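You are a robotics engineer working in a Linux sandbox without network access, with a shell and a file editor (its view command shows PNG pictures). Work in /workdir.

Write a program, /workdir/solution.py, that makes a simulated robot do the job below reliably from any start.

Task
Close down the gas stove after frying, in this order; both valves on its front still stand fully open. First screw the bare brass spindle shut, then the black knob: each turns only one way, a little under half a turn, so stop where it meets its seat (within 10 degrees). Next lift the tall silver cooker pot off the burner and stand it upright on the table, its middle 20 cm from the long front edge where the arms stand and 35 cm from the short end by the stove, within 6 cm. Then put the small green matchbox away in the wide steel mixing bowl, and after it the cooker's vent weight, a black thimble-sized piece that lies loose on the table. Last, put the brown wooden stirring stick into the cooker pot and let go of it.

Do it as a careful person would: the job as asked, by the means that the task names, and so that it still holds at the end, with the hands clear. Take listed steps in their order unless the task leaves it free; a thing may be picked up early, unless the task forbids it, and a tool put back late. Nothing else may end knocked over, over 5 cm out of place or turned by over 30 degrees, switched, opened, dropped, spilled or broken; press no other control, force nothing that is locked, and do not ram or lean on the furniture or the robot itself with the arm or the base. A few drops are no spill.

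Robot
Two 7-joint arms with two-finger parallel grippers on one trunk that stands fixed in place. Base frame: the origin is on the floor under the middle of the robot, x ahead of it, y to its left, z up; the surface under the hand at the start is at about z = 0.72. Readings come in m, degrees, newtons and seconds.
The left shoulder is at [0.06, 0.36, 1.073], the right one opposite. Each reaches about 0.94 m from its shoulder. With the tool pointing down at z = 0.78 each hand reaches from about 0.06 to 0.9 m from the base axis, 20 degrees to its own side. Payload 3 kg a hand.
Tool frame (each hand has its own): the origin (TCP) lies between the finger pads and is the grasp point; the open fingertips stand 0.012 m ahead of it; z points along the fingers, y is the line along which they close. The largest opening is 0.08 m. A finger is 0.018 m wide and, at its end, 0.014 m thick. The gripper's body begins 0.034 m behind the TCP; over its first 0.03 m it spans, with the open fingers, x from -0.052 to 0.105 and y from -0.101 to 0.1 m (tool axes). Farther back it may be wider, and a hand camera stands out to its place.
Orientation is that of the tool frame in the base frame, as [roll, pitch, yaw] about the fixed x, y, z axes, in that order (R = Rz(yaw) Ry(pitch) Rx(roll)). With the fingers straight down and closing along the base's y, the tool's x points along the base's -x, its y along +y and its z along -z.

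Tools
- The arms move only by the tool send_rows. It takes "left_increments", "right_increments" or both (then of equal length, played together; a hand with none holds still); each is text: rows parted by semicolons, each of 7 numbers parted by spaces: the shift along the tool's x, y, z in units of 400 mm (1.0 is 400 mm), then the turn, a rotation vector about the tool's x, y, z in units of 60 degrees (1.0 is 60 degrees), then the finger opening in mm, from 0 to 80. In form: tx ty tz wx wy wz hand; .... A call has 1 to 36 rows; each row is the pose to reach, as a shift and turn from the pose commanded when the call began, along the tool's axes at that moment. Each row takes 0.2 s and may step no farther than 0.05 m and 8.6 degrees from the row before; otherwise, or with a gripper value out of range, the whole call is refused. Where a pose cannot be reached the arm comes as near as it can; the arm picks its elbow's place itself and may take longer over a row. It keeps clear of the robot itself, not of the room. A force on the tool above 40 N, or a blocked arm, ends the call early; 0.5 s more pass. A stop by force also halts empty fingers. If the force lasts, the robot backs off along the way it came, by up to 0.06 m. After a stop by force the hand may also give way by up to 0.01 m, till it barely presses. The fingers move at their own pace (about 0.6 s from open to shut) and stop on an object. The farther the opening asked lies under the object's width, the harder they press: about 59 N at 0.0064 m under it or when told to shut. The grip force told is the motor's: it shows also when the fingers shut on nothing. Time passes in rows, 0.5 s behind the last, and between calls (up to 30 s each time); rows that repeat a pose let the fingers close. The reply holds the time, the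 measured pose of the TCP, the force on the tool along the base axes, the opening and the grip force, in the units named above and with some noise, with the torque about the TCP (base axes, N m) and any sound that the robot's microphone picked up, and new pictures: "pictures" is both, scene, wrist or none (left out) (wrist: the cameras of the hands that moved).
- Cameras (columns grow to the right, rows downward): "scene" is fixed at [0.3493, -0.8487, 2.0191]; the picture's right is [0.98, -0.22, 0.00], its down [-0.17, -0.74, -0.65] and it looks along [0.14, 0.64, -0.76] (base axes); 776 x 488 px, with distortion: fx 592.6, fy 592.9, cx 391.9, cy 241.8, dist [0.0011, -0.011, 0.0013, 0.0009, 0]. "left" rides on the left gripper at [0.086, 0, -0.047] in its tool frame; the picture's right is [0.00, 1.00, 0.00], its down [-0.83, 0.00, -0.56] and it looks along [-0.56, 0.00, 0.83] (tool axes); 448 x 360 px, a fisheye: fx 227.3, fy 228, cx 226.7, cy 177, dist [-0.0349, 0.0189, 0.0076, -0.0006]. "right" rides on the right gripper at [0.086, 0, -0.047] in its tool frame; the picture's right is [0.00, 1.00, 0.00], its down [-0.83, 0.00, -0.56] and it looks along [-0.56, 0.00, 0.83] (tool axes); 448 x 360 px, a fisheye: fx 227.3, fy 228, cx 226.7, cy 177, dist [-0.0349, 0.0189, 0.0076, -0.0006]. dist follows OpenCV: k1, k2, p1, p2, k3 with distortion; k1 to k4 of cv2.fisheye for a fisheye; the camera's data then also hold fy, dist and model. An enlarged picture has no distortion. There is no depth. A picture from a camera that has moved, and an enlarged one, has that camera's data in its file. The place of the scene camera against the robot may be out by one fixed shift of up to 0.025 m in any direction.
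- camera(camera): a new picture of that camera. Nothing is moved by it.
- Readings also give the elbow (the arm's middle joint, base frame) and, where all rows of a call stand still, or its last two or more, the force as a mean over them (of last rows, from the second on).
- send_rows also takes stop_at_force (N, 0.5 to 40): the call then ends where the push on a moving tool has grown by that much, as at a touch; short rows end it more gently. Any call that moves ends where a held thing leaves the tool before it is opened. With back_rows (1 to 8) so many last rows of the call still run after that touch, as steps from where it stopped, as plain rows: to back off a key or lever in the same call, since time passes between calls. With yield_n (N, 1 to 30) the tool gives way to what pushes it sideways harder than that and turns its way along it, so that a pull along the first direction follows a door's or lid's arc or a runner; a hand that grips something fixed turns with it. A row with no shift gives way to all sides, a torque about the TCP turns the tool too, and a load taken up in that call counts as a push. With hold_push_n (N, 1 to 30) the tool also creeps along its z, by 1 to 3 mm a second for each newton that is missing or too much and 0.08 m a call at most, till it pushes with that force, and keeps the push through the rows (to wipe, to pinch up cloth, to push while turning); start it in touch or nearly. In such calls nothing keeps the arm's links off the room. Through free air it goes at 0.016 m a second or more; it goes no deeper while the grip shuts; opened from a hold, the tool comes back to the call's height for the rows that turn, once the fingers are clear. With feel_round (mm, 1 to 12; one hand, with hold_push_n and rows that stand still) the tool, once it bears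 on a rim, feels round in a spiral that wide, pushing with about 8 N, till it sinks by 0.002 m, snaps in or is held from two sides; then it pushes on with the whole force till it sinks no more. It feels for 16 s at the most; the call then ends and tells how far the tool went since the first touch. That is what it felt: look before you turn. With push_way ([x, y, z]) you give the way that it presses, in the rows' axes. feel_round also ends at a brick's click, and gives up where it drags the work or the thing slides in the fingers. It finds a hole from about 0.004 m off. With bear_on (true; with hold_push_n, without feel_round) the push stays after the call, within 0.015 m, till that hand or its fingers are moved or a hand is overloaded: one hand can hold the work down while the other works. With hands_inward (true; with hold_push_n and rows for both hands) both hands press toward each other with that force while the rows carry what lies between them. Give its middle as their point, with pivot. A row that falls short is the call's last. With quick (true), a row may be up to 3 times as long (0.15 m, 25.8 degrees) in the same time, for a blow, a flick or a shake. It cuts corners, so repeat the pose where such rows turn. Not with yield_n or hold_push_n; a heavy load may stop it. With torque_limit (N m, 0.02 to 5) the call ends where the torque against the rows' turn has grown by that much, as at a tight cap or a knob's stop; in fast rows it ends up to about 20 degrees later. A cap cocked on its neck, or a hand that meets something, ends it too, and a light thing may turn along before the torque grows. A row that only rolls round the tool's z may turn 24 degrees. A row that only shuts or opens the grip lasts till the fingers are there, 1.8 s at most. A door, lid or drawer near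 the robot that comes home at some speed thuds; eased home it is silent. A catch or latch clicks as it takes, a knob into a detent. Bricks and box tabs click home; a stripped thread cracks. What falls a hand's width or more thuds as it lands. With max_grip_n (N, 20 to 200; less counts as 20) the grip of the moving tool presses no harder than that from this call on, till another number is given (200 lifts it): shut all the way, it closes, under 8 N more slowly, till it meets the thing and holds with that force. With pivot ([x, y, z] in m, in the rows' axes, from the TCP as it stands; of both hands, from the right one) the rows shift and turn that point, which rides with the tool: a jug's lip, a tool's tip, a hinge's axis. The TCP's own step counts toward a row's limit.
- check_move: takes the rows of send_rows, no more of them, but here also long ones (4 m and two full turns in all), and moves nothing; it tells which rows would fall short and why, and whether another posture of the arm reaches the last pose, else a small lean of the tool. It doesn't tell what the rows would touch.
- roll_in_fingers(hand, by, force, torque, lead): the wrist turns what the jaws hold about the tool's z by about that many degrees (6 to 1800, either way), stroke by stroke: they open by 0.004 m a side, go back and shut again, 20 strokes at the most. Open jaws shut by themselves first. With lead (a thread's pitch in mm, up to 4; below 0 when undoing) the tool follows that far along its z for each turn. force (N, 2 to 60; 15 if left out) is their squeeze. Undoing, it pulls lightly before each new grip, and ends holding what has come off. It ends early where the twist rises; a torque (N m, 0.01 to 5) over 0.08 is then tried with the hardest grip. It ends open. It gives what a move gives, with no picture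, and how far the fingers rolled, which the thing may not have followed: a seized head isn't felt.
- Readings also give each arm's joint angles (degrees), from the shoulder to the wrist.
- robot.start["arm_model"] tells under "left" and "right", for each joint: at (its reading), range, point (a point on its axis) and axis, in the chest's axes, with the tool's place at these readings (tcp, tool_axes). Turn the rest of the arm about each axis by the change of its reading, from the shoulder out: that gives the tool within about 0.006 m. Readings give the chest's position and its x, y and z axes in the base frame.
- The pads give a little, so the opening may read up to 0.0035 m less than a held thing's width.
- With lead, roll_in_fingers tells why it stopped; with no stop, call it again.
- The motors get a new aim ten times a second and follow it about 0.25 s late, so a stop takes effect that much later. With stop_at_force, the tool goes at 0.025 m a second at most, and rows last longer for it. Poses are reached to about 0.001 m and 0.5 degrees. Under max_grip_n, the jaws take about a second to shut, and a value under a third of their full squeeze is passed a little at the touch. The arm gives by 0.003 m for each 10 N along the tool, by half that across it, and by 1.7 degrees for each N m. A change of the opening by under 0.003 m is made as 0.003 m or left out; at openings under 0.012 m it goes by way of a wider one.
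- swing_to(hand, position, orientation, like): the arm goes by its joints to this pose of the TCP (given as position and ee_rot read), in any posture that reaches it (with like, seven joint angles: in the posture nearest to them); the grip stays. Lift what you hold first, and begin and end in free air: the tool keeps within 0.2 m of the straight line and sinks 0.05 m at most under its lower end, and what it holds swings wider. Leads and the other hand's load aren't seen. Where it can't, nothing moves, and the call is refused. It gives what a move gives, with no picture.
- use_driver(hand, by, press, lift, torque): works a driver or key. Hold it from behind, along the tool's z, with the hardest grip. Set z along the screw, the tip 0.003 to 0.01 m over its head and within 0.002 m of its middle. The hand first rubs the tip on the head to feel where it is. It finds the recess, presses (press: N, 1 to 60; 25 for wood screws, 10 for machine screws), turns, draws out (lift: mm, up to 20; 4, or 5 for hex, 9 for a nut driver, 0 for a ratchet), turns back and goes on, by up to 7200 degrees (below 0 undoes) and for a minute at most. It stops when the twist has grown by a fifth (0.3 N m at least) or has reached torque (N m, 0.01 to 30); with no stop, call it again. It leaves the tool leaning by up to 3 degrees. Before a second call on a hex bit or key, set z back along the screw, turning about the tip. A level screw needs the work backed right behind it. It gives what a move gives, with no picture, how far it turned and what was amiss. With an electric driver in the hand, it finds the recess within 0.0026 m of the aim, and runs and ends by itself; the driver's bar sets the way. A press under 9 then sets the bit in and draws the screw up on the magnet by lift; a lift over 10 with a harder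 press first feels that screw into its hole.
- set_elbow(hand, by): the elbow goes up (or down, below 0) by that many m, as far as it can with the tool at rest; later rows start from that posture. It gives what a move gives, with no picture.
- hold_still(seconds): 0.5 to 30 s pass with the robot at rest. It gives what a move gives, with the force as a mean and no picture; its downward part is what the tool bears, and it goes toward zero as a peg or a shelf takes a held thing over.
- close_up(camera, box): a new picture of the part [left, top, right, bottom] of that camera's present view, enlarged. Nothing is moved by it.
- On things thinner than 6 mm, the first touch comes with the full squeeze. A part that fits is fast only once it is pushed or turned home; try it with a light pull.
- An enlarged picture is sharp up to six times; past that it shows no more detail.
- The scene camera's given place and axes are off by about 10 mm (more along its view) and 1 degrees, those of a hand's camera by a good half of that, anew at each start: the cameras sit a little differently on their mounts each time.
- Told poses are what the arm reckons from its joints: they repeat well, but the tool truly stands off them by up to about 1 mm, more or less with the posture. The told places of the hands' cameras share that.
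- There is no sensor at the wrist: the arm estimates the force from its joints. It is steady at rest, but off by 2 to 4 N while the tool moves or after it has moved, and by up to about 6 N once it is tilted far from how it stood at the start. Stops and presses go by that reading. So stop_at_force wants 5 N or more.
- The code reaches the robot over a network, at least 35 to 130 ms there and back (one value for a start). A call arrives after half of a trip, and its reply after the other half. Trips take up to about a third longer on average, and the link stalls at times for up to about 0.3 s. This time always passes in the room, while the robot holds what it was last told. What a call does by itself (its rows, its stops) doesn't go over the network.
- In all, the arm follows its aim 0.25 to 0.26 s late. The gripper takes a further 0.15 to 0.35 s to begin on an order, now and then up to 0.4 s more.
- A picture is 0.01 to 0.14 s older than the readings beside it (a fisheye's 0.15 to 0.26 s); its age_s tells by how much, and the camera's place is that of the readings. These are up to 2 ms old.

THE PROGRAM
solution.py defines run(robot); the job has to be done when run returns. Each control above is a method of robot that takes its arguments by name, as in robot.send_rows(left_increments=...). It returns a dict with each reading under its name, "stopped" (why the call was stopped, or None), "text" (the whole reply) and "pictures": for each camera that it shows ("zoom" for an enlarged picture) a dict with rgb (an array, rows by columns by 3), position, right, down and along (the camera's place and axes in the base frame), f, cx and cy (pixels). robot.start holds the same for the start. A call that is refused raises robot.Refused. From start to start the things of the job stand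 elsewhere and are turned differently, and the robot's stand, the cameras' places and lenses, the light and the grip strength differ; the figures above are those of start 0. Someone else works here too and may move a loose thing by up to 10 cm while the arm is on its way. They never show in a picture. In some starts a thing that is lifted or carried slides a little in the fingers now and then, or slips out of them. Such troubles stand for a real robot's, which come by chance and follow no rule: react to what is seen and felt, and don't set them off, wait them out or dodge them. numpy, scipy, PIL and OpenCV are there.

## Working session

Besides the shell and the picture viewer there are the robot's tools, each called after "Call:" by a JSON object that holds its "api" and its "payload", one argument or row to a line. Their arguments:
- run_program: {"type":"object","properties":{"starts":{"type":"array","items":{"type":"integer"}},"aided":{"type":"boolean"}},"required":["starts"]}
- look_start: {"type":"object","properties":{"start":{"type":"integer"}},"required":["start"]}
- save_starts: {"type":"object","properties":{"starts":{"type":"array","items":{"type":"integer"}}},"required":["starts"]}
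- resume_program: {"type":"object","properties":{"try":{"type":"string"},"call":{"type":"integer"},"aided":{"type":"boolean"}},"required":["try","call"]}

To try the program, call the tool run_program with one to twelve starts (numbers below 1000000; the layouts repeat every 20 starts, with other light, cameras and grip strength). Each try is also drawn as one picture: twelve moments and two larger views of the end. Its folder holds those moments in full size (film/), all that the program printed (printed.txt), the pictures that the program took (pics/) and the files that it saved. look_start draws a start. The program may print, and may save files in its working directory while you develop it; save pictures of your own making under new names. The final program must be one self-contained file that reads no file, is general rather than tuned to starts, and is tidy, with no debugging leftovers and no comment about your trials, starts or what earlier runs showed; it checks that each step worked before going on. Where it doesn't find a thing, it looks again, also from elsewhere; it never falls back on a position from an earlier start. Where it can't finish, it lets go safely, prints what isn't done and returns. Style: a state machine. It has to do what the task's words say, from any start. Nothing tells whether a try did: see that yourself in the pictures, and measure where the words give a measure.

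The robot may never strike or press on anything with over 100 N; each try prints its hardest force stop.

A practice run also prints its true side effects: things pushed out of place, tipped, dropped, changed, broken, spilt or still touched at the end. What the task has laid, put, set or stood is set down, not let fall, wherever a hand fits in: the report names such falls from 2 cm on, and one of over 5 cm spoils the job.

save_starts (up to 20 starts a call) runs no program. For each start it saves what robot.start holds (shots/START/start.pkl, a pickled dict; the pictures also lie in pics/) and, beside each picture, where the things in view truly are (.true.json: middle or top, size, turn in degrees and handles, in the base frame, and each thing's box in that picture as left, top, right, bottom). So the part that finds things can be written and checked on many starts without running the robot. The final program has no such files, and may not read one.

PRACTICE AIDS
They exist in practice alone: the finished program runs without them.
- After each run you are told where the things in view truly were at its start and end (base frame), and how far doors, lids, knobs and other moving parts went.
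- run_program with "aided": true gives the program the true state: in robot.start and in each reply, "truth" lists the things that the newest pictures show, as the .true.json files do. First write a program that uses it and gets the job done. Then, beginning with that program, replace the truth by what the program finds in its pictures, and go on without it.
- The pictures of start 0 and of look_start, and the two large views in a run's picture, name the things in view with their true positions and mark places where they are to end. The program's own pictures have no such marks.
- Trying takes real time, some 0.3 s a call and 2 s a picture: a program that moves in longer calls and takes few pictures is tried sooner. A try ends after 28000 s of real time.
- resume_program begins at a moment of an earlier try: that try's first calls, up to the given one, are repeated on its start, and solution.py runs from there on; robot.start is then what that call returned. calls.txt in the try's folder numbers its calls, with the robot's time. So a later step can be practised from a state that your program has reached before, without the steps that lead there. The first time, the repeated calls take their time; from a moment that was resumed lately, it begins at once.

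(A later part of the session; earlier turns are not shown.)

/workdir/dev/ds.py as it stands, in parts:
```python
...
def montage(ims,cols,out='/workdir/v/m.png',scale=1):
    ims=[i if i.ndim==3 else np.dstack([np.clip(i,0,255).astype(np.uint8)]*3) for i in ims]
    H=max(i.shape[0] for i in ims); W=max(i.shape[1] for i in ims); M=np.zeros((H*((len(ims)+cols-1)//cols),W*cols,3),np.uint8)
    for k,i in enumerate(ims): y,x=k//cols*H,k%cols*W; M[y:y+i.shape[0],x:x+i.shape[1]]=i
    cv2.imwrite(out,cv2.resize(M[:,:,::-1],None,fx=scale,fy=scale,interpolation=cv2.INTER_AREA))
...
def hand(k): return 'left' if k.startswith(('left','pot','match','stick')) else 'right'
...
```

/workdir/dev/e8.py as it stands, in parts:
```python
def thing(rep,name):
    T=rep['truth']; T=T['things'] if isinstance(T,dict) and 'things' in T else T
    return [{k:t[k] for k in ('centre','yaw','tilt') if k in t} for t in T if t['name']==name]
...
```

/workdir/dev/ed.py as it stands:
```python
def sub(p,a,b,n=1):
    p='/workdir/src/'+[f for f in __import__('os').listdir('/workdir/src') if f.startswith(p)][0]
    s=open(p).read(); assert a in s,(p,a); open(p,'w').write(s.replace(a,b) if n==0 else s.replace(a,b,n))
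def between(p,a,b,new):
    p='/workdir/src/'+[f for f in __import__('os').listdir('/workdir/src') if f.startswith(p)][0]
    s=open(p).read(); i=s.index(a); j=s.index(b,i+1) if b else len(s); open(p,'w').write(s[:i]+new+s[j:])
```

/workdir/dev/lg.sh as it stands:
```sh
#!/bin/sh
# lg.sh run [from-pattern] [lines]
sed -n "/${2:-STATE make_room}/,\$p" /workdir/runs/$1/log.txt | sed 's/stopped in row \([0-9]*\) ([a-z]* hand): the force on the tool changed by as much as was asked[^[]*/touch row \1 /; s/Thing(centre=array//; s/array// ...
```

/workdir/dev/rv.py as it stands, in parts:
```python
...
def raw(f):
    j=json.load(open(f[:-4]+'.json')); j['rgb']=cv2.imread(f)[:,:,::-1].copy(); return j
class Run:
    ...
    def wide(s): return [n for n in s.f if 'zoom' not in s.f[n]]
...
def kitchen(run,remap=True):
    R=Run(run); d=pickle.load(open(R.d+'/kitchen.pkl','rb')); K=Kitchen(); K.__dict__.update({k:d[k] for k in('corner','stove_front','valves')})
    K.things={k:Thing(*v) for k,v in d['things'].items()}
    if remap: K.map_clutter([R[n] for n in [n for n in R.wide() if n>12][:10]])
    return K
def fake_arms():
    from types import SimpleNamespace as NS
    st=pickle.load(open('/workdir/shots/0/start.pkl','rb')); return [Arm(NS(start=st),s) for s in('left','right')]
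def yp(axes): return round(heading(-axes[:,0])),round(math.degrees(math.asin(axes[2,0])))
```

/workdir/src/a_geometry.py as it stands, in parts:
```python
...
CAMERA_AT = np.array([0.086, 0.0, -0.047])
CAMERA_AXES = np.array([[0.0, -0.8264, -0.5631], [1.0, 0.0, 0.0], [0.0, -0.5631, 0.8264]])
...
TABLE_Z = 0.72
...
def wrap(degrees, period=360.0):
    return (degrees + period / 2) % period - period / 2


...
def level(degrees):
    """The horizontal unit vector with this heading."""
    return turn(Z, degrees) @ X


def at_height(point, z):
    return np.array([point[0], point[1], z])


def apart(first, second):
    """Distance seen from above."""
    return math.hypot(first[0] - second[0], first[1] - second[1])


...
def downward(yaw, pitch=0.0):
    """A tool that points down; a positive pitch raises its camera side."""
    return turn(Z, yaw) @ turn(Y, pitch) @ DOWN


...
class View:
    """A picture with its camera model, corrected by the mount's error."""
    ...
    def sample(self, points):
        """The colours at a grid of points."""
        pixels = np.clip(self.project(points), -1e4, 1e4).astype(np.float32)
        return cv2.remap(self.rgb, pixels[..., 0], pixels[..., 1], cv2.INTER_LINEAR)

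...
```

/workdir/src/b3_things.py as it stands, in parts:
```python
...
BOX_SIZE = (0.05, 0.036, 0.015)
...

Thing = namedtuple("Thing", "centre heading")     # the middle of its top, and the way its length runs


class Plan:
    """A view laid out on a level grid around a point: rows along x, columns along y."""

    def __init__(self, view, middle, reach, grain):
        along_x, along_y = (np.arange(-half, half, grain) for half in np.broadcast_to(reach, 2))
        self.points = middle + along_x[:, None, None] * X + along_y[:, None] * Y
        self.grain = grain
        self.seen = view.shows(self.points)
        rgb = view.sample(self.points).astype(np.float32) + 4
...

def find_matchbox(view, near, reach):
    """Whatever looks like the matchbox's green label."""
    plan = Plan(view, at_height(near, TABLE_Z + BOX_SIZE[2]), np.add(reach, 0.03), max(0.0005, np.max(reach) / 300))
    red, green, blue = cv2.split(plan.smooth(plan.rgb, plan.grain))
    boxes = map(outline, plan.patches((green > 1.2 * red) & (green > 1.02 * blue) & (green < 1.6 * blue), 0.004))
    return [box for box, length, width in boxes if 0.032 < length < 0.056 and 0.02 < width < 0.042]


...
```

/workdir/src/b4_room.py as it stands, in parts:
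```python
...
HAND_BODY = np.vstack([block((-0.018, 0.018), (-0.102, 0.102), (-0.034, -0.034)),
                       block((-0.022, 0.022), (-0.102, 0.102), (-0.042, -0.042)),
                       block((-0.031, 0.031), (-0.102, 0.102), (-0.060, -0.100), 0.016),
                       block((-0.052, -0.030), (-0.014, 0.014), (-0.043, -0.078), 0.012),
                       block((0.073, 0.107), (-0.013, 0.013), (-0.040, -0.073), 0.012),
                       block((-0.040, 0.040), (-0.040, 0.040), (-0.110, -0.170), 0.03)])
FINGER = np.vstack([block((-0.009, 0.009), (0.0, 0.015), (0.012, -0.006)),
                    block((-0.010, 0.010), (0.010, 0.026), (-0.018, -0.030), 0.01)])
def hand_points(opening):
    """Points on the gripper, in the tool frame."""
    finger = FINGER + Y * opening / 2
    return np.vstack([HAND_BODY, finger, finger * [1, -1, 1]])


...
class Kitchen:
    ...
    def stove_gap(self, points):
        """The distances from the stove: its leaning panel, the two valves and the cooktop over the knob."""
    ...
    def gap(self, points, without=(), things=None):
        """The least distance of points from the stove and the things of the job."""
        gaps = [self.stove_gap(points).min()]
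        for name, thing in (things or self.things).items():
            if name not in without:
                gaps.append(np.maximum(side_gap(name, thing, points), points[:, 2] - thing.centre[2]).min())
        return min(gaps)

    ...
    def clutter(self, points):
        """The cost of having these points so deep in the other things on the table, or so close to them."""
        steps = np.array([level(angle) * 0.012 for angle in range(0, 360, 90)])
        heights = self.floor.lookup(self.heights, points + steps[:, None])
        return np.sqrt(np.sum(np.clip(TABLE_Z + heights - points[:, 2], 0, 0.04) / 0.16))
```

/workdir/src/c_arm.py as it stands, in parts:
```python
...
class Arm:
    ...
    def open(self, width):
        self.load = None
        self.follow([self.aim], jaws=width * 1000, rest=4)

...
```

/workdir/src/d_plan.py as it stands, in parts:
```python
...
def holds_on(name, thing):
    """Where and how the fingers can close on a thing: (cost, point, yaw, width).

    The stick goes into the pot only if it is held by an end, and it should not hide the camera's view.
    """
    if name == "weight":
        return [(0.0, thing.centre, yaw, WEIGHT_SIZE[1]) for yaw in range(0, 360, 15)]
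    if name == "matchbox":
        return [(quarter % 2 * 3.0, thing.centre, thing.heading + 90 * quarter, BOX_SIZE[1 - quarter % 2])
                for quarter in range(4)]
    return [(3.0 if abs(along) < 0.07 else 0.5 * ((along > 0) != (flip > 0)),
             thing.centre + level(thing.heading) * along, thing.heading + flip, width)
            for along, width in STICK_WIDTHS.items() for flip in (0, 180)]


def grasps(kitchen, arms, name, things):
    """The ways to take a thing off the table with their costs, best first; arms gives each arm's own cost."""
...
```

Call:
{"api": "run_program", "payload": {
  "starts": [101,2,4,11]
}}

```text
start 101: the program ran to its end; ended at 525 s after 313 calls; force stops 0; side effects: wooden stirring stick was let fall 2 cm into its place; picture: runs/052_start101/film.png
truly, at the start (base frame, m): brass gas spindle middle [0.661, 0.272, 0.795], turned to 160.0 degrees (shut 0.0, open 160.0); black gas knob middle [0.661, -0.092, 0.795], turned to 160.0 degrees (shut 0.0, open 160.0); pressure cooker pot middle [0.833, 0.253, 0.913], turned -90.0 degrees; cooking table top [0.535, -0.316, 0.72], turned -90.0 degrees; matchbox middle [0.572, 0.228, 0.727], turned -42.0 degrees; steel mixing bowl middle [0.332, -0.146, 0.751], turned 29.0 degrees; cooker vent weight middle [0.407, -0.288, 0.729], turned 47.0 degrees; wooden stirring stick middle [0.248, 0.229, 0.724], turned -34.0 degrees; blue jar lid middle [0.598, -0.189, 0.838], turned -90.0 degrees; power key middle [0.694, -0.147, 0.898], slid to -0.0 (shut 0.0, open 0.002)
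truly, at the end (base frame, m): brass gas spindle middle [0.661, 0.272, 0.795], turned to 160.0 degrees (shut 0.0, open 160.0); black gas knob middle [0.661, -0.092, 0.795], turned to 160.0 degrees (shut 0.0, open 160.0); pressure cooker pot middle [0.375, 0.073, 0.788], turned -91.0 degrees; cooking table top [0.535, -0.316, 0.72], turned -90.0 degrees; matchbox middle [0.338, -0.154, 0.731], turned -59.0 degrees; steel mixing bowl middle [0.332, -0.146, 0.751], turned 29.0 degrees; cooker vent weight middle [0.361, -0.13, 0.733], turned 4.0 degrees; wooden stirring stick middle [0.37, 0.073, 0.769], turned -74.0 degrees
truly, parts that move: brass gas spindle turns from 0 (shut) to 160 (open) degrees: 160 at the start, 160 to 160 on the way, 160 at the end; black gas knob turns from 0 (shut) to 160 (open) degrees: 160 at the start, 160 to 160 on the way, 160 at the end; power key slides from 0 (shut) to 2 (open) mm: -0 at the start, -0 to -0 on the way, -0 at the end; plus key slides from 0 (shut) to 2 (open) mm: -0 at the start, -0 to -0 on the way, -0 at the end; minus key slides from 0 (shut) to 2 (open) mm: -0 at the start, -0 to -0 on the way, -0 at the end; matchbox tray slides from 0 (shut) to 36 (open) mm: 0 at the start, 0 to 0 on the way, 0 at the end
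make_room: TEST DROP
matchbox: TEST DROP
weight: TEST DROP
weight: TEST DROP
not done: shut the brass spindle
not done: shut the black knob

start 2: the program ran to its end; ended at 647 s after 401 calls; force stops 0; side effects: wooden stirring stick was let fall 2 cm into its place; picture: runs/052_start2/film.png
truly, at the start (base frame, m): brass gas spindle middle [0.661, 0.322, 0.795], turned to 160.0 degrees (shut 0.0, open 160.0); black gas knob middle [0.661, -0.042, 0.795], turned to 160.0 degrees (shut 0.0, open 160.0); pressure cooker pot middle [0.833, 0.303, 0.913], turned -90.0 degrees; cooking table top [0.535, -0.266, 0.72], turned -90.0 degrees; matchbox middle [0.572, 0.278, 0.727], turned -42.0 degrees; steel mixing bowl middle [0.266, -0.156, 0.751], turned -77.0 degrees; cooker vent weight middle [0.352, -0.298, 0.729], turned 17.0 degrees; wooden stirring stick middle [0.353, 0.25, 0.724], turned -8.0 degrees; power key middle [0.694, -0.097, 0.898], slid to -0.0 (shut 0.0, open 0.002); plus key middle [0.703, -0.057, 0.9], slid to -0.0 (shut 0.0, open 0.002); blue jar lid middle [0.598, -0.139, 0.838], turned -90.0 degrees; minus key middle [0.709, 0.033, 0.9], slid to -0.0 (shut 0.0, open 0.002); egg middle [0.824, -0.052, 0.927], turned 169.0 degrees
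truly, at the end (base frame, m): brass gas spindle middle [0.661, 0.322, 0.795], turned to 160.0 degrees (shut 0.0, open 160.0); black gas knob middle [0.661, -0.042, 0.795], turned to 160.0 degrees (shut 0.0, open 160.0); pressure cooker pot middle [0.378, 0.127, 0.788], turned -89.0 degrees; cooking table top [0.535, -0.266, 0.72], turned -90.0 degrees; matchbox middle [0.272, -0.14, 0.731], turned -121.0 degrees; steel mixing bowl middle [0.266, -0.156, 0.751], turned -77.0 degrees; cooker vent weight middle [0.246, -0.177, 0.733], turned 2.0 degrees; wooden stirring stick middle [0.384, 0.126, 0.772], turned -71.0 degrees
truly, parts that move: brass gas spindle turns from 0 (shut) to 160 (open) degrees: 160 at the start, 160 to 160 on the way, 160 at the end; black gas knob turns from 0 (shut) to 160 (open) degrees: 160 at the start, 160 to 160 on the way, 160 at the end; power key slides from 0 (shut) to 2 (open) mm: -0 at the start, -0 to -0 on the way, -0 at the end; plus key slides from 0 (shut) to 2 (open) mm: -0 at the start, -0 to -0 on the way, -0 at the end; minus key slides from 0 (shut) to 2 (open) mm: -0 at the start, -0 to -0 on the way, -0 at the end; matchbox tray slides from 0 (shut) to 36 (open) mm: 0 at the start, 0 to 0 on the way, 0 at the end; lighter plunger slides from 0 (shut) to 12 (open) mm: -0 at the start, -0 to -0 on the way, -0 at the end
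make_room: the fingers have not closed on the stick where they should
make_room: TEST DROP
matchbox: TEST DROP
weight: TEST DROP
weight: TEST DROP
not done: shut the brass spindle
not done: shut the black knob

start 4: the program ran to its end; ended at 522 s after 326 calls; force stops 0; side effects: pink bag was pushed out of place; picture: runs/052_start4/film.png
truly, at the start (base frame, m): black gas knob middle [0.711, -0.092, 0.795], turned to 160.0 degrees (shut 0.0, open 160.0); pressure cooker pot middle [0.883, 0.253, 0.913], turned -90.0 degrees; cooking table top [0.585, -0.316, 0.72], turned -90.0 degrees; matchbox middle [0.622, 0.228, 0.727], turned -42.0 degrees; steel mixing bowl middle [0.374, -0.16, 0.751], turned 131.0 degrees; cooker vent weight middle [0.479, -0.481, 0.729], turned -130.0 degrees; wooden stirring stick middle [0.377, 0.35, 0.724], turned 49.0 degrees; blue jar lid middle [0.648, -0.189, 0.838], turned -90.0 degrees; egg middle [0.873, -0.102, 0.927], turned 169.0 degrees; egg middle [0.88, -0.048, 0.927], turned 22.0 degrees; egg middle [0.925, -0.106, 0.927], turned -178.0 degrees
truly, at the end (base frame, m): brass gas spindle middle [0.711, 0.272, 0.795], turned to 160.0 degrees (shut 0.0, open 160.0); black gas knob middle [0.711, -0.092, 0.795], turned to 160.0 degrees (shut 0.0, open 160.0); pressure cooker pot middle [0.423, 0.068, 0.788], turned -92.0 degrees; cooking table top [0.585, -0.316, 0.72], turned -90.0 degrees; matchbox middle [0.376, -0.169, 0.737], turned -74.0 degrees; steel mixing bowl middle [0.374, -0.16, 0.751], turned 131.0 degrees; cooker vent weight middle [0.365, -0.126, 0.734], turned -107.0 degrees; wooden stirring stick middle [0.419, 0.071, 0.772], turned 108.0 degrees
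truly, parts that move: black gas knob turns from 0 (shut) to 160 (open) degrees: 160 at the start, 160 to 160 on the way, 160 at the end; brass gas spindle turns from 0 (shut) to 160 (open) degrees: 160 at the start, 160 to 160 on the way, 160 at the end; power key slides from 0 (shut) to 2 (open) mm: -0 at the start, -0 to -0 on the way, -0 at the end; plus key slides from 0 (shut) to 2 (open) mm: -0 at the start, -0 to -0 on the way, -0 at the end; minus key slides from 0 (shut) to 2 (open) mm: -0 at the start, -0 to -0 on the way, -0 at the end; matchbox tray slides from 0 (shut) to 36 (open) mm: 0 at the start, 0 to 0 on the way, 0 at the end
matchbox: TEST DROP
weight: TEST DROP
weight: TEST DROP
weight: no hand gets at the weight
stick: TEST DROP
stick: the left arm was stopped (stopped in row 4 (left hand): the held thing left the tool; the commanded pose is now the measured one)
not done: shut the brass spindle
not done: shut the black knob

start 11: the program ran to its end; ended at 614 s after 444 calls; force stops 0; side effects: none; picture: runs/052_start11/film.png
truly, at the start (base frame, m): black gas knob middle [0.711, -0.092, 0.795], turned to 160.0 degrees (shut 0.0, open 160.0); pressure cooker pot middle [0.883, 0.253, 0.913], turned -90.0 degrees; cooking table top [0.585, -0.316, 0.72], turned -90.0 degrees; matchbox middle [0.622, 0.228, 0.727], turned -42.0 degrees; steel mixing bowl middle [0.337, -0.162, 0.751], turned -178.0 degrees; cooker vent weight middle [0.296, -0.315, 0.729], turned 159.0 degrees; wooden stirring stick middle [0.374, 0.159, 0.724], turned -102.0 degrees; power key middle [0.744, -0.147, 0.898], slid to -0.0 (shut 0.0, open 0.002); plus key middle [0.753, -0.107, 0.9], slid to -0.0 (shut 0.0, open 0.002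); blue jar lid middle [0.648, -0.189, 0.838], turned -90.0 degrees; minus key middle [0.759, -0.017, 0.9], slid to -0.0 (shut 0.0, open 0.002); egg middle [0.873, -0.102, 0.927], turned 169.0 degrees; egg middle [0.88, -0.048, 0.927], turned 22.0 degrees; turmeric jar middle [0.648, -0.189, 0.781], turned -90.0 degrees; egg middle [0.925, -0.106, 0.927], turned -178.0 degrees; induction cooktop middle [0.882, -0.073, 0.872], turned -94.0 degrees
truly, at the end (base frame, m): black gas knob middle [0.711, -0.092, 0.795], turned to 160.0 degrees (shut 0.0, open 160.0); pressure cooker pot middle [0.427, 0.072, 0.788], turned -91.0 degrees; cooking table top [0.585, -0.316, 0.72], turned -90.0 degrees; matchbox middle [0.347, -0.153, 0.731], turned -150.0 degrees; steel mixing bowl middle [0.337, -0.162, 0.751], turned -178.0 degrees; cooker vent weight middle [0.311, -0.171, 0.733], turned -144.0 degrees; wooden stirring stick middle [0.424, 0.07, 0.768], turned -88.0 degrees
truly, parts that move: black gas knob turns from 0 (shut) to 160 (open) degrees: 160 at the start, 160 to 160 on the way, 160 at the end; power key slides from 0 (shut) to 2 (open) mm: -0 at the start, -0 to -0 on the way, -0 at the end; plus key slides from 0 (shut) to 2 (open) mm: -0 at the start, -0 to -0 on the way, -0 at the end; minus key slides from 0 (shut) to 2 (open) mm: -0 at the start, -0 to -0 on the way, -0 at the end; brass gas spindle turns from 0 (shut) to 160 (open) degrees: 160 at the start, 160 to 160 on the way, 160 at the end; matchbox tray slides from 0 (shut) to 36 (open) mm: 0 at the start, 0 to 0.1 on the way, 0.1 at the end
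make_room: TEST DROP
matchbox: the left arm was stopped (stopped in row 2 (left hand): the held thing left the tool; the commanded pose is now the measured one)
weight: TEST DROP
weight: no hand gets at the weight
weight: TEST DROP
not done: shut the brass spindle
not done: shut the black knob
```

```bash
cd /workdir && dev/lg.sh 052_start4 "STATE matchbox" 200 | grep -v "^park\|spot .* bowl\|  cm " | cut -c1-140 | head -84; python3 - <<'E'
exec(open('dev/rv.py').read())
R=Run('052_start4'); w=[n for n in R.wide() if R.hand[n]=='left' and n>60 and R[n].position[1]>.1]; print([(n,np.round(R[n].position,2).tolist()) for n in w])
montage([R[n].rgb for n in w[:20]],5,scale=.6)
E
```

```text
STATE matchbox
grasp matchbox left [0.623  0.2235 0.7359] [(6.13, 'l', True), (7.08, 'l', False), (7.39, 'r', False)] -42 -15
spot left matchbox (([0.622 , 0.2263, 0.735 ]), 138) 
spot left matchbox (([0.6205, 0.2279, 0.735 ]), 138) 
stays 0.0022
down 0.0022 [-1.7 -1.9  1.1]
shut 0.0357 0.036 [-1.7 -1.8  1. ]
SETBACK matchbox TEST DROP
STATE matchbox
lies_in matchbox []
lies_in matchbox []
spot left matchbox (([0.6213, 0.2201, 0.735 ]), 138) 
STATE matchbox
grasp matchbox left [0.6213 0.2201 0.7359] [(6.05, 'l', True), (6.86, 'l', False), (7.16, 'l', False)] -42 -15
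spot left matchbox (([0.6194, 0.2247, 0.735 ]), 137) 
grasp matchbox left [0.6194 0.2247 0.7359] [(5.89, 'l', True), (6.68, 'l', False), (6.95, 'l', False)] -43 -15
spot left matchbox (([0.6206, 0.2237, 0.735 ]), 137) 
spot left matchbox (([0.6192, 0.2252, 0.735 ]), 137) 
stays 0.002
down 0.0009 [-0.5 -1.3  2.4]
shut 0.0357 0.036 [-0.5 -1.2  2.5]
STATE matchbox
place matchbox [ 0.3772 -0.1711  0.752 ] [1.68] -75 0
stays 0.001
lowered 0.001 [-0.8 -1.7  0.3] 0.0357
STATE matchbox
lies_in matchbox [(([ 0.0042, -0.0094, -0.047 ]), 106)]
STATE weight
grasp weight right [ 0.4784 -0.482   0.7359] [(1.31, 'r', True), (1.49, 'r', False), (1.54, 'r', False)] 0 -15
spot right weight (([ 0.4766, -0.4806,  0.738 ]), 0) [1.7]
spot right weight (([ 0.4762, -0.4808,  0.738 ]), 0) [1.36]
stays 0.0004
down 0.0002 [ 1.3 -0.7  0. ]
shut 0.0184 0.019 [ 1.3 -0.8 -0.1]
SETBACK weight TEST DROP
STATE weight
lies_in weight []
lies_in weight []
spot left weight None []
spot right weight (([ 0.5054, -0.4816,  0.738 ]), 0) ('fallen', [0.89])
STATE weight
grasp weight right [ 0.5054 -0.4816  0.7359] [(2.31, 'r', True), (2.36, 'r', False), (2.36, 'r', False)] -30 -15
spot right weight (([ 0.507, -0.481,  0.738]), 0) ('fallen', [0.83])
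spot right weight (([ 0.5092, -0.4802,  0.738 ]), 0) ('fallen', [0.8, 0.77, 0.76])
stays 0.0023
down 0.0007 [ 0.1 -1.1 -0.9]
stop right stopped in row 1 (right hand): the held thing left the tool; the commanded pose is now the measured one [ 0.5066 -0.4806  0.7362]
shut 0.0173 0.019 [ 0.  -0.9 -0.9]
SETBACK weight TEST DROP
STATE weight
lies_in weight []
lies_in weight []
spot left weight (([ 0.6692, -0.1516,  0.738 ]), 0) [0.64]
STATE weight
spot left weight None []
spot right weight (([ 0.3956, -0.4502,  0.738 ]), 0) ('fallen', [0.94])
SETBACK weight no hand gets at the weight
STATE weight
grasp weight right [ 0.3956 -0.4502  0.734 ] [(0.18, 'r', True), (0.18, 'r', False), (0.18, 'r', False)] 30 0
spot right weight (([ 0.3958, -0.445 ,  0.738 ]), 0) ('fallen', [0.87])
grasp weight right [ 0.3958 -0.445   0.734 ] [(0.19, 'r', True), (0.19, 'r', False), (0.19, 'r', False)] 30 0
spot right weight (([ 0.396 , -0.4456,  0.738 ]), 0) ('fallen', [0.87])
spot right weight (([ 0.397 , -0.4424,  0.738 ]), 0) ('fallen', [0.88])
stays 0.0034
down 0.0012 [-1.2 -1.3 -1.1]
shut 0.0245 0.019 [-1.  -1.4 -1.1]
STATE weight
place weight [ 0.3652 -0.1319  0.752 ] [1.33] 105 0
stays 0.0045
lowered 0.0006 [ 0.4 -1.  -0.9] 0.0245
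STATE weight
lies_in weight [(([-0.006,  0.034, -0.048]), 0)]
STATE stick
grasp stick left [0.4245 0.3976 0.734 ] [(0.19, 'l', True), (0.53, 'r', False), (0.65, 'l', False)] -132 0
spot left stick (([0.376 , 0.3496, 0.726 ]), -132) 
grasp stick left [0.4227 0.4017 0.734 ] [(0.2, 'l', True), (0.65, 'l', False), (1.06, 'r', False)] -132 0
short left [0.3763 0.3499 0.949 ] [ 1.2  2.5 -1.6] 0.3 [20.1, -31.7, -22.3, 168.1, -17.0, 42.9, -118.0]
spot left stick (([0.3764, 0.3501, 0.726 ]), -132) 
stays [0.0012157003459654146]
down 0.001 [ 0.  -1.9  0.3]
touch 0.004 0.3 3.9 0.732
shut 0.0167 0.0166 [-0.8 -0.6  0.8]
SETBACK stick TEST DROP
STATE stick
[(77, [0.7, 0.28, 1.22]), (105, [0.54, 0.29, 0.9]), (108, [0.54, 0.29, 0.82]), (113, [0.54, 0.29, 0.8]), (125, [0.34, 0.25, 1.21]), (129, [0.54, 0.29, 0.9]), (133, [0.54, 0.29, 0.9]), (137, [0.54, 0.29, 0.82]), (141, [0.54, 0.29, 0.8]), (185, [0.37, 0.18, 1.2]), (228, [0.39, 0.2, 1.21]), (232, [0.33, 0.25, 1.21]), (282, [0.44, 0.42, 1.0]), (286, [0.44, 0.42, 1.0]), (289, [0.48, 0.48, 0.85]), (299, [0.48, 0.48, 0.82]), (309, [0.37, 0.18, 1.21]), (313, [0.45, 0.41, 1.0]), (316, [0.44, 0.42, 1.0]), (319, [0.49, 0.47, 0.85]), (335, [0.39, 0.21, 1.21]), (338, [0.44, 0.41, 1.0]), (341, [0.44, 0.41, 1.0]), (344, [0.49, 0.46, 0.84]), (353, [0.49, 0.46, 0.82]), (357, [0.4, 0.15, 1.1])]
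```

View /workdir/v/m.png

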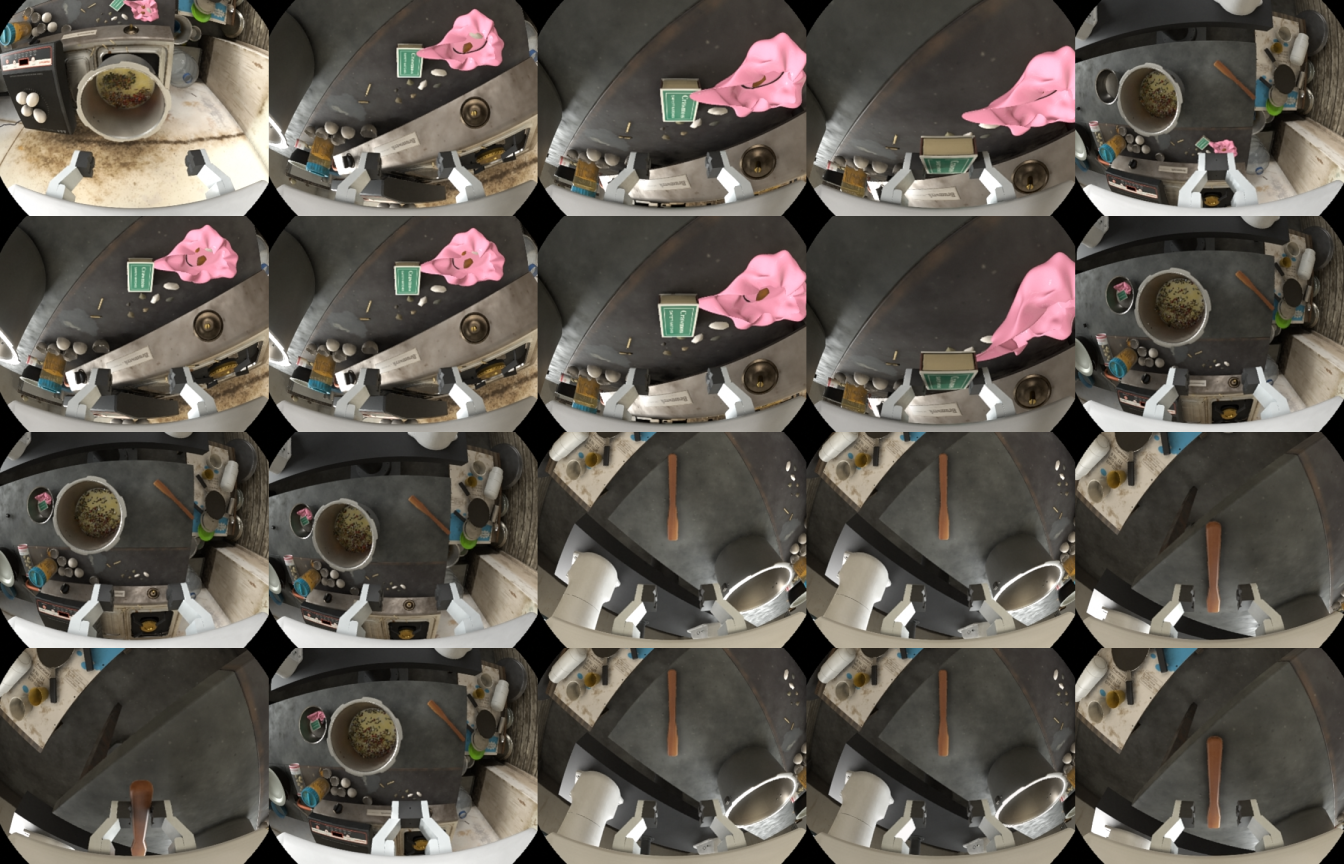

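```bash
cd /workdir && python3 - <<'E'
exec(open('dev/rv.py').read())
R=Run('052_start4'); ims=[]
c=np.array([.622,.228,.735])
def plan(v,z,c):
    g=np.arange(-.07,.07,.0004); a=level(-42); b=level(48)
    P=at_height(c,z)+g[:,None,None]*a+g[None,:,None]*b
    im=np.ascontiguousarray(v.sample(P))
    def px(u,w): return int((w+.07)/.0004),int((u+.07)/.0004)
    cv2.rectangle(im,px(-.025,-.018),px(.025,.018),(255,255,0),1)
    for s in (-1,1): cv2.rectangle(im,px(-.009,s*.018),px(.009,s*.039),(0,255,255),1)
    return im
for z in (.725,.735,.745):
    for n in (105,108,125,133):
        ims.append(plan(R[n],z,c))
montage(ims,4,scale=.9)
E
```

```text
(no output)
```

View /workdir/v/m.png

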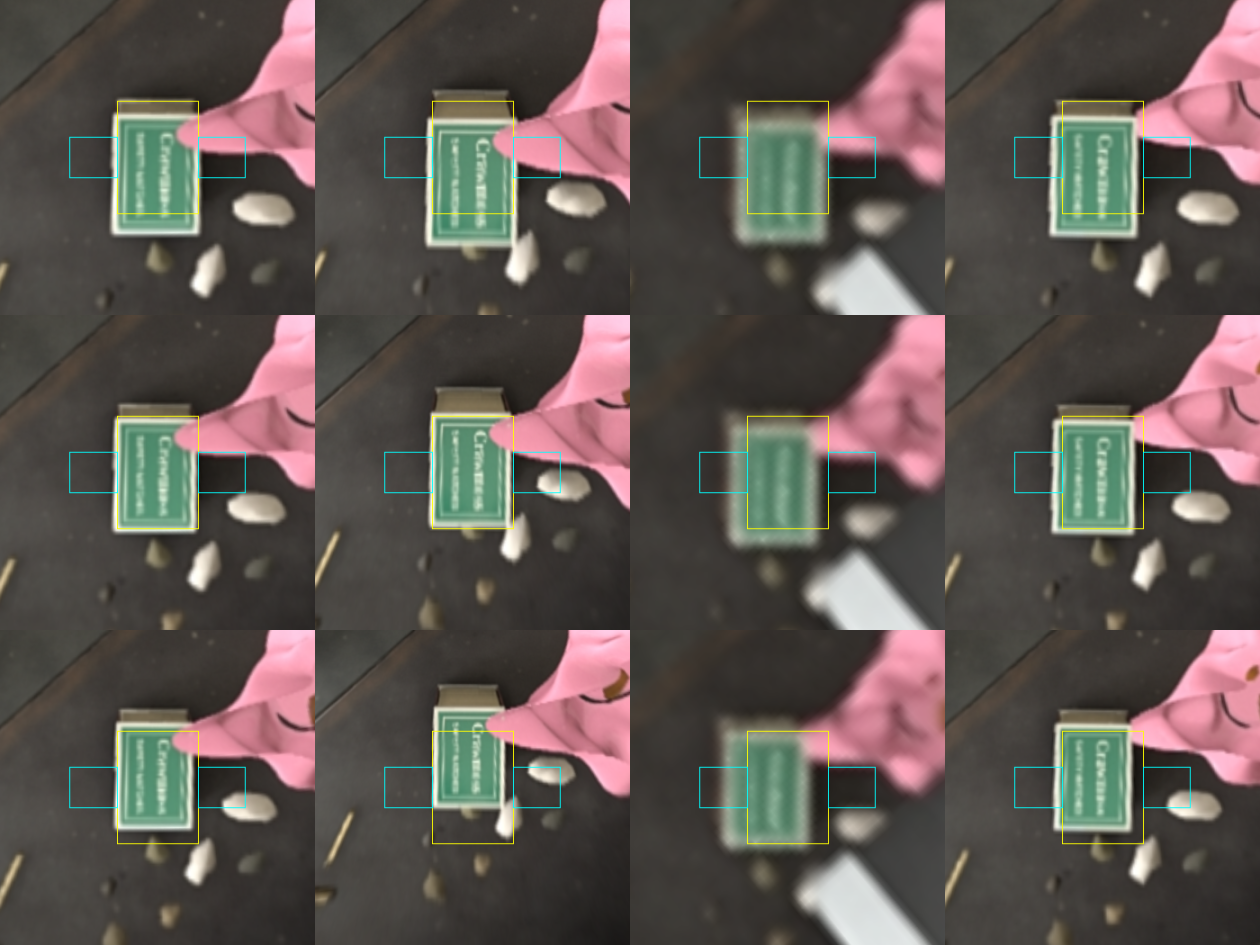

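```bash
cd /workdir && python3 - <<'E'
exec(open('dev/rv.py').read())
R=Run('052_start4'); print([ (n,R.hand[n]) for n in R.wide() if 136<n<185])
ims=[R[n].rgb[60:,120:] for n in (113,137,141)]
w=[n for n in R.wide() if 141<n<185][:3]
ims+=[R[n].rgb[60:,120:] for n in w]
montage(ims,3,scale=1.35)
E
grep -o '"name": "[^"]*bag"[^}]*' shots/*/pics/*.true.json | head -3 | cut -c1-260
```

```text
[(137, 'left'), (141, 'left'), (146, 'left'), (149, 'left'), (155, 'left'), (160, 'right'), (165, 'right'), (170, 'right'), (177, 'right'), (180, 'right')]
```

View /workdir/v/m.png

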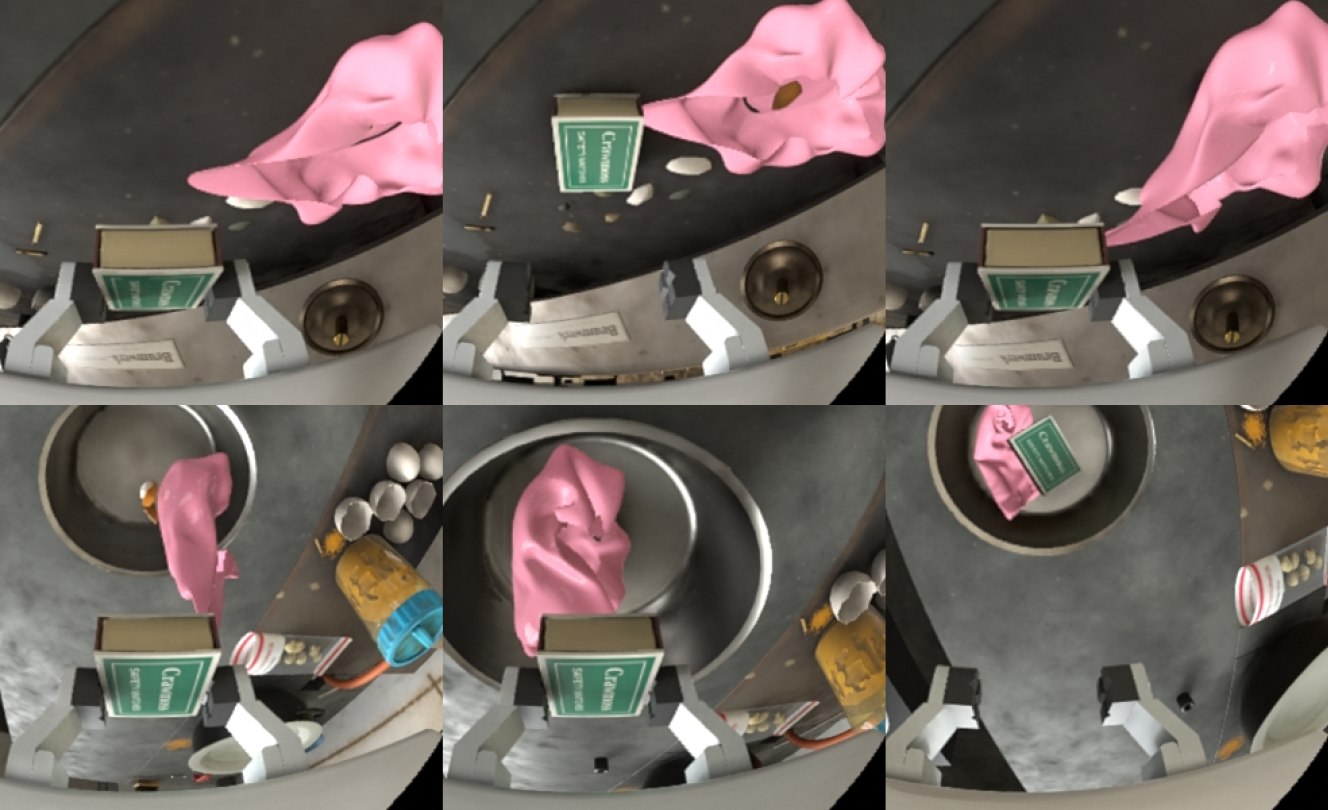

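```bash
cd /workdir && cat > dev/t_bag.py <<'E'
exec(open('dev/rv.py').read())
def is_film(rgb):
    red, green, blue = np.moveaxis(np.float32(rgb) + 4, -1, 0)
    return (red > 1.25 * green) & (blue > green) & (red > 80)
def hangs(view,before,position,axes):
    zone=position+np.stack(np.meshgrid(np.arange(-.02,.03,.001),np.arange(-.04,.04,.001),[0.022],indexing='ij'),-1)[:,:,0]@axes.T
    rays=zone-view.position
    ground=view.position+rays*(TABLE_Z+.008-view.position[2])/rays[...,2:]
    known=cv2.dilate(np.uint8(is_film(before.sample(ground))),np.ones((7,7)))
    return (is_film(view.sample(zone))&(known==0)).sum(), is_film(view.sample(zone)).sum()
def clear_shift(view,box):
    along,across=level(box.heading),level(box.heading+90)
    shifts=np.arange(-0.03,0.0305,0.001); sides=np.array([*np.arange(0.021,0.039,0.001)]); sides=np.concatenate([sides,-sides])
    odd=0
    for z in (0.004,0.014):
        P=at_height(box.centre,TABLE_Z+z)+shifts[:,None,None]*along+sides[:,None]*across
        rgb=np.float32(view.sample(P)); g=rgb.mean(-1); 
        odd=odd+((g>1.8*np.percentile(g,30))+3.0*is_film(rgb)).mean(1)
    cost=gaussian_filter1d(np.convolve(odd,np.ones(19)/19,'same'),4)+2*np.abs(shifts)
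    cost[np.abs(shifts)>0.0125]=9
    return shifts[cost.argmin()]*along, np.round(cost[18:43:4],2)
for run in sorted(glob.glob('runs/049_*')+glob.glob('runs/050_*')+glob.glob('runs/052_*')):
    R=Run(run); K=kitchen(run,False); box=K.things['matchbox']; w=R.wide()
    for i,n in enumerate(w):
        v=R[n]
        if n>60 and apart(v.position,box.centre)<.13 and .785<v.position[2]<.81 and i>2:
            hov=R[w[i-2]]
            if not .87<hov.position[2]<.93: continue
            v0=View(raw(R.f[n])); axes=v0.axes@CAMERA_AXES.T; pos=v0.position-axes@CAMERA_AT
            b=find_matchbox(hov,box.centre,.1)
            if not b: continue
            b=b[0]._replace(heading=wrap(b[0].heading+42,180)-42)
            s,c=clear_shift(hov,b)
            print(run[5:],n,yp(axes),hangs(v,hov,pos,axes),round(s@level(b.heading)*1000),c)
E
python3 dev/t_bag.py
```

```text
049_start0 224 (-43, -15) (45, 45) 12 [3.19 2.53 1.74 0.99 0.46 0.2  0.14]
049_start105 241 (-42, -15) (43, 43) 12 [3.09 2.39 1.59 0.86 0.37 0.16 0.12]
049_start11 246 (-43, -15) (39, 39) 11 [3.09 2.38 1.58 0.85 0.37 0.16 0.12]
049_start11 268 (-37, -15) (28, 28) 8 [2.71 1.93 1.15 0.53 0.19 0.1  0.14]
049_start18 281 (-42, -15) (35, 35) 12 [2.9  2.23 1.47 0.79 0.35 0.16 0.12]
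049_start3 246 (-42, -15) (47, 47) 12 [3.1  2.39 1.58 0.86 0.36 0.14 0.09]
050_start0 245 (-42, -15) (0, 0) 12 [3.24 2.61 1.82 1.06 0.5  0.21 0.13]
050_start0 250 (-43, -15) (76, 76) 12 [3.23 2.6  1.81 1.06 0.52 0.23 0.14]
050_start101 276 (-42, -15) (0, 0) 12 [3.14 2.49 1.7  0.96 0.44 0.18 0.11]
050_start18 267 (-42, -15) (36, 36) 12 [3.1  2.42 1.62 0.9  0.4  0.17 0.11]
050_start2 241 (-42, -15) (18, 18) 12 [3.1  2.43 1.64 0.91 0.42 0.17 0.11]
050_start3 246 (-42, -15) (24, 24) 12 [3.13 2.46 1.66 0.93 0.42 0.17 0.11]
050_start4 227 (-42, -15) (28, 28) 12 [3.21 2.61 1.83 1.08 0.54 0.24 0.15]
050_start7 228 (-42, -15) (45, 45) 11 [3.03 2.31 1.5  0.79 0.33 0.14 0.11]
050_start9 268 (-42, -15) (39, 39) 12 [3.13 2.46 1.66 0.93 0.43 0.19 0.13]
052_start11 187 (-42, -15) (100, 100) 12 [3.09 2.4  1.6  0.87 0.38 0.17 0.13]
052_start11 212 (-41, -15) (254, 270) 8 [2.59 1.79 1.02 0.44 0.14 0.07 0.09]
052_start2 223 (-42, -15) (71, 71) 12 [3.1  2.42 1.63 0.9  0.41 0.17 0.11]
052_start2 246 (-42, -15) (331, 331) 4 [1.77 1.03 0.45 0.14 0.08 0.11 0.15]
052_start4 113 (-42, -15) (11, 11) 12 [3.2  2.58 1.79 1.05 0.51 0.22 0.14]
052_start4 141 (-43, -15) (262, 262) 9 [2.33 1.55 0.84 0.34 0.11 0.06 0.06]
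```

```bash
cd /workdir && python3 - <<'E'
exec(open('dev/rv.py').read())
ims=[]
for run,n in (('052_start2',246),('052_start11',212),('052_start11',187),('050_start0',250)):
    R=Run(run); w=R.wide(); i=w.index(n)
    ims+=[R[w[k]].rgb[60:,120:] for k in (i-1,i,i+1)]
montage(ims,6,scale=.68)
E
```

```text
(no output)
```

View /workdir/v/m.png

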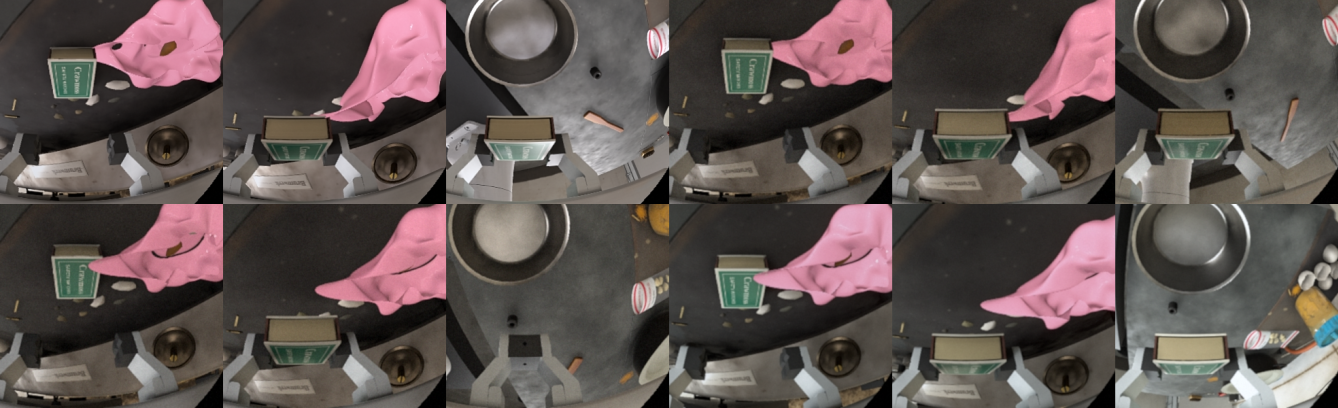

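```bash
cd /workdir && python3 - <<'E'
exec(open('dev/ed.py').read())
between('b3','Thing = namedtuple','class Plan','''
class Thing(namedtuple("Thing", "centre heading offset", defaults=[0.0])):
    """The middle of a thing's top, the way its length runs, and how far along that it is best held."""

    @property
    def hold(self):
        return self.centre + level(self.heading) * self.offset


''')
sub('b3','''def find_matchbox(''','''def is_film(rgb):
    """Where the colours are those of the pink bag."""
    red, green, blue = np.moveaxis(np.float32(rgb), -1, 0)
    return (red > 1.25 * green) & (blue > green) & (red > 75)


def barest_sides(view, box):
    """Where along the matchbox the fingers meet the least of the bag and of the scraps beside it."""
    places, sides = np.arange(-0.03, 0.0305, 0.001), np.outer((-1, 1), np.arange(0.022, 0.038, 0.001)).ravel()
    strips = places[:, None, None] * level(box.heading) + sides[:, None] * level(box.heading + 90)
    litter = np.zeros(len(places))
    for depth in (0.003, 0.011):
        rgb = view.sample(box.centre + strips - Z * depth)
        gray = rgb.mean(axis=-1)
        litter += np.minimum((gray > 1.8 * np.percentile(gray, 30)).sum(axis=1) / 3, 1) + 3 * is_film(rgb).any(axis=1)
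    cost = gaussian_filter1d(np.convolve(litter, np.ones(19) / 19, "same"), 3) + 5 * np.abs(places)
    return places[np.where(np.abs(places) < 0.0125, cost, np.inf).argmin()]


def film_is_caught(view, before, position, axes):
    """Whether the bag shows under the raised fingertips, where an earlier view had none on the table."""
    ahead, aside = np.arange(-0.015, 0.02, 0.001), np.arange(-0.04, 0.04, 0.001)
    points = position + (ahead[:, None, None] * X + aside[:, None] * Y + 0.02 * Z) @ axes.T
    rays = points - view.position
    behind = view.position + rays * (TABLE_Z + 0.008 - view.position[2]) / rays[..., 2:]
    known = cv2.dilate(np.uint8(is_film(before.sample(behind))), np.ones((7, 7))) > 0
    film_is_caught.score = np.sum(is_film(view.sample(points)) & ~known)  # dev
    return np.sum(is_film(view.sample(points)) & ~known) > 20


def find_matchbox(''')
sub('b3','''    return [box for box, length, width in boxes if 0.032 < length < 0.056 and 0.02 < width < 0.042]''','''    return [box._replace(offset=barest_sides(view, box))
            for box, length, width in boxes if 0.032 < length < 0.056 and 0.02 < width < 0.042]''')
sub('d_','(quarter % 2 * 3.0, thing.centre, thing.heading + 90 * quarter, BOX_SIZE[1 - quarter % 2])\n                for quarter in range(4)]',
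 '(3.0, thing.centre, thing.heading + swing, BOX_SIZE[0]) if swing % 180\n                else (0.0, thing.hold, thing.heading + swing, BOX_SIZE[1]) for swing in range(0, 360, 90)]')
E
cat > dev/t_bag.py <<'E'
exec(open('dev/rv.py').read())
for run in sorted(glob.glob('runs/049_*')+glob.glob('runs/050_*')+glob.glob('runs/052_*')):
    R=Run(run); K=kitchen(run,False); box=K.things['matchbox']; w=R.wide()
    for i,n in enumerate(w):
        v=R[n]
        if n>60 and apart(v.position,box.centre)<.13 and .785<v.position[2]<.81 and i>2:
            hov=R[w[i-2]]
            if not .87<hov.position[2]<.93: continue
            v0=View(raw(R.f[n])); axes=v0.axes@CAMERA_AXES.T; pos=v0.position-axes@CAMERA_AT
            o=[]
            for vv in (R[[k for k in w if k>12][2]],hov,R[w[i-1]]):
                b=find_matchbox(vv,box.centre,.1); o.append(round((b[0].hold-b[0].centre)@level(-42)*1000) if b else None)
            film_is_caught(v,R[w[i-1]],pos,axes)
            print(run[5:],n,film_is_caught.score,o)
K=kitchen('050_start0'); b=K.things['matchbox']._replace(centre=np.array([.572,.228,.735]),heading=-42); arms=fake_arms()
for off in (0,.006,.012):
    c,g=grasps(K,dict.fromkeys(arms,0),'matchbox',{**K.things,'matchbox':b._replace(offset=off)})[0]
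    print(off,round(c,2),yp(g.axes),g.width,K.gap(g.position+hand_points(g.opening)@g.axes.T,('matchbox',)))
E
python3 dev/t_bag.py
```

```text
049_start0 224 0 [7, 9, 12]
049_start105 241 0 [5, 8, 12]
049_start11 246 0 [7, 8, 12]
049_start11 268 0 [7, 7, 9]
049_start18 281 0 [6, 9, 12]
049_start3 246 0 [8, 8, 12]
050_start0 245 0 [6, 9, 9]
050_start0 250 0 [6, 9, 12]
050_start101 276 0 [6, 9, 8]
050_start18 267 0 [7, 9, 12]
050_start2 241 0 [6, 9, 12]
050_start3 246 0 [8, 9, 12]
050_start4 227 0 [7, 9, 12]
050_start7 228 0 [None, 8, 12]
050_start9 268 0 [6, 8, 12]
052_start11 187 0 [7, 8, 12]
052_start11 212 204 [7, 7, 9]
052_start2 223 0 [6, 9, 12]
052_start2 246 169 [6, 2, 5]
052_start4 113 0 [7, 9, 12]
052_start4 141 190 [7, 7, 12]
0 6.14 (-42, -15) 0.036 0.008288782062193883
0.006 6.8 (-42, -15) 0.036 0.002647718603292184
0.012 7.21 (-132, 30) 0.05 0.017581429164741775
```

```bash
cd /workdir && python3 - <<'E'
exec(open('dev/rv.py').read())
K=kitchen('050_start0'); K.valves={'spindle':np.array([.671,.272,.788]),'knob':np.array([.671,-.092,.788])}; print(K.stove_front)
c=np.array([.572,.228,.735])
for pitch in (-15,-20,-23):
  for off in (0,.006,.009,.012):
    a=downward(-42,pitch); p=at_height(c+level(-42)*off,TABLE_Z+.002-(FINGER@a[2]).min()); h=hand_points(.048); P=p+h@a.T
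    g=K.stove_gap(P); print(pitch,off,g.min().round(4),h[g.argmin()],P[g.argmin()],'low',(p[2]+(HAND_BODY@a[2]).min()-TABLE_Z).round(3),'clutter',K.clutter(P).round(1))
E
```

```text
0.6560000000000001
-15 0 0.0116 [-0.031  0.102 -0.06 ] [0.651  0.2942 0.8019] low 0.027 clutter 14.2
-15 0.006 0.0064 [-0.031  0.102 -0.06 ] [0.6554 0.2901 0.8019] low 0.027 clutter 14.3
-15 0.009 0.0039 [-0.031  0.102 -0.06 ] [0.6577 0.2881 0.8019] low 0.027 clutter 14.4
-15 0.012 0.0017 [-0.031  0.102 -0.06 ] [0.6599 0.2861 0.8019] low 0.027 clutter 14.5
-20 0 0.0156 [-0.018  0.102 -0.034] [0.6442 0.3003 0.7745] low 0.017 clutter 14.1
-20 0.006 0.0118 [-0.018  0.102 -0.034] [0.6486 0.2962 0.7745] low 0.017 clutter 14.4
-20 0.009 0.0093 [-0.031  0.102 -0.06 ] [0.6533 0.292  0.8033] low 0.017 clutter 14.3
-20 0.012 0.0066 [-0.022   0.0952 -0.042 ] [0.6493 0.2865 0.7833] low 0.017 clutter 14.5
-23 0 0.0171 [-0.018  0.102 -0.034] [0.6427 0.3016 0.7749] low 0.012 clutter 14.0
-23 0.006 0.0133 [-0.018  0.102 -0.034] [0.6472 0.2976 0.7749] low 0.012 clutter 14.2
-23 0.009 0.0114 [-0.018  0.102 -0.034] [0.6494 0.2956 0.7749] low 0.012 clutter 14.4
-23 0.012 0.0087 [-0.022   0.0952 -0.042 ] [0.6475 0.2881 0.7838] low 0.012 clutter 14.3
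```

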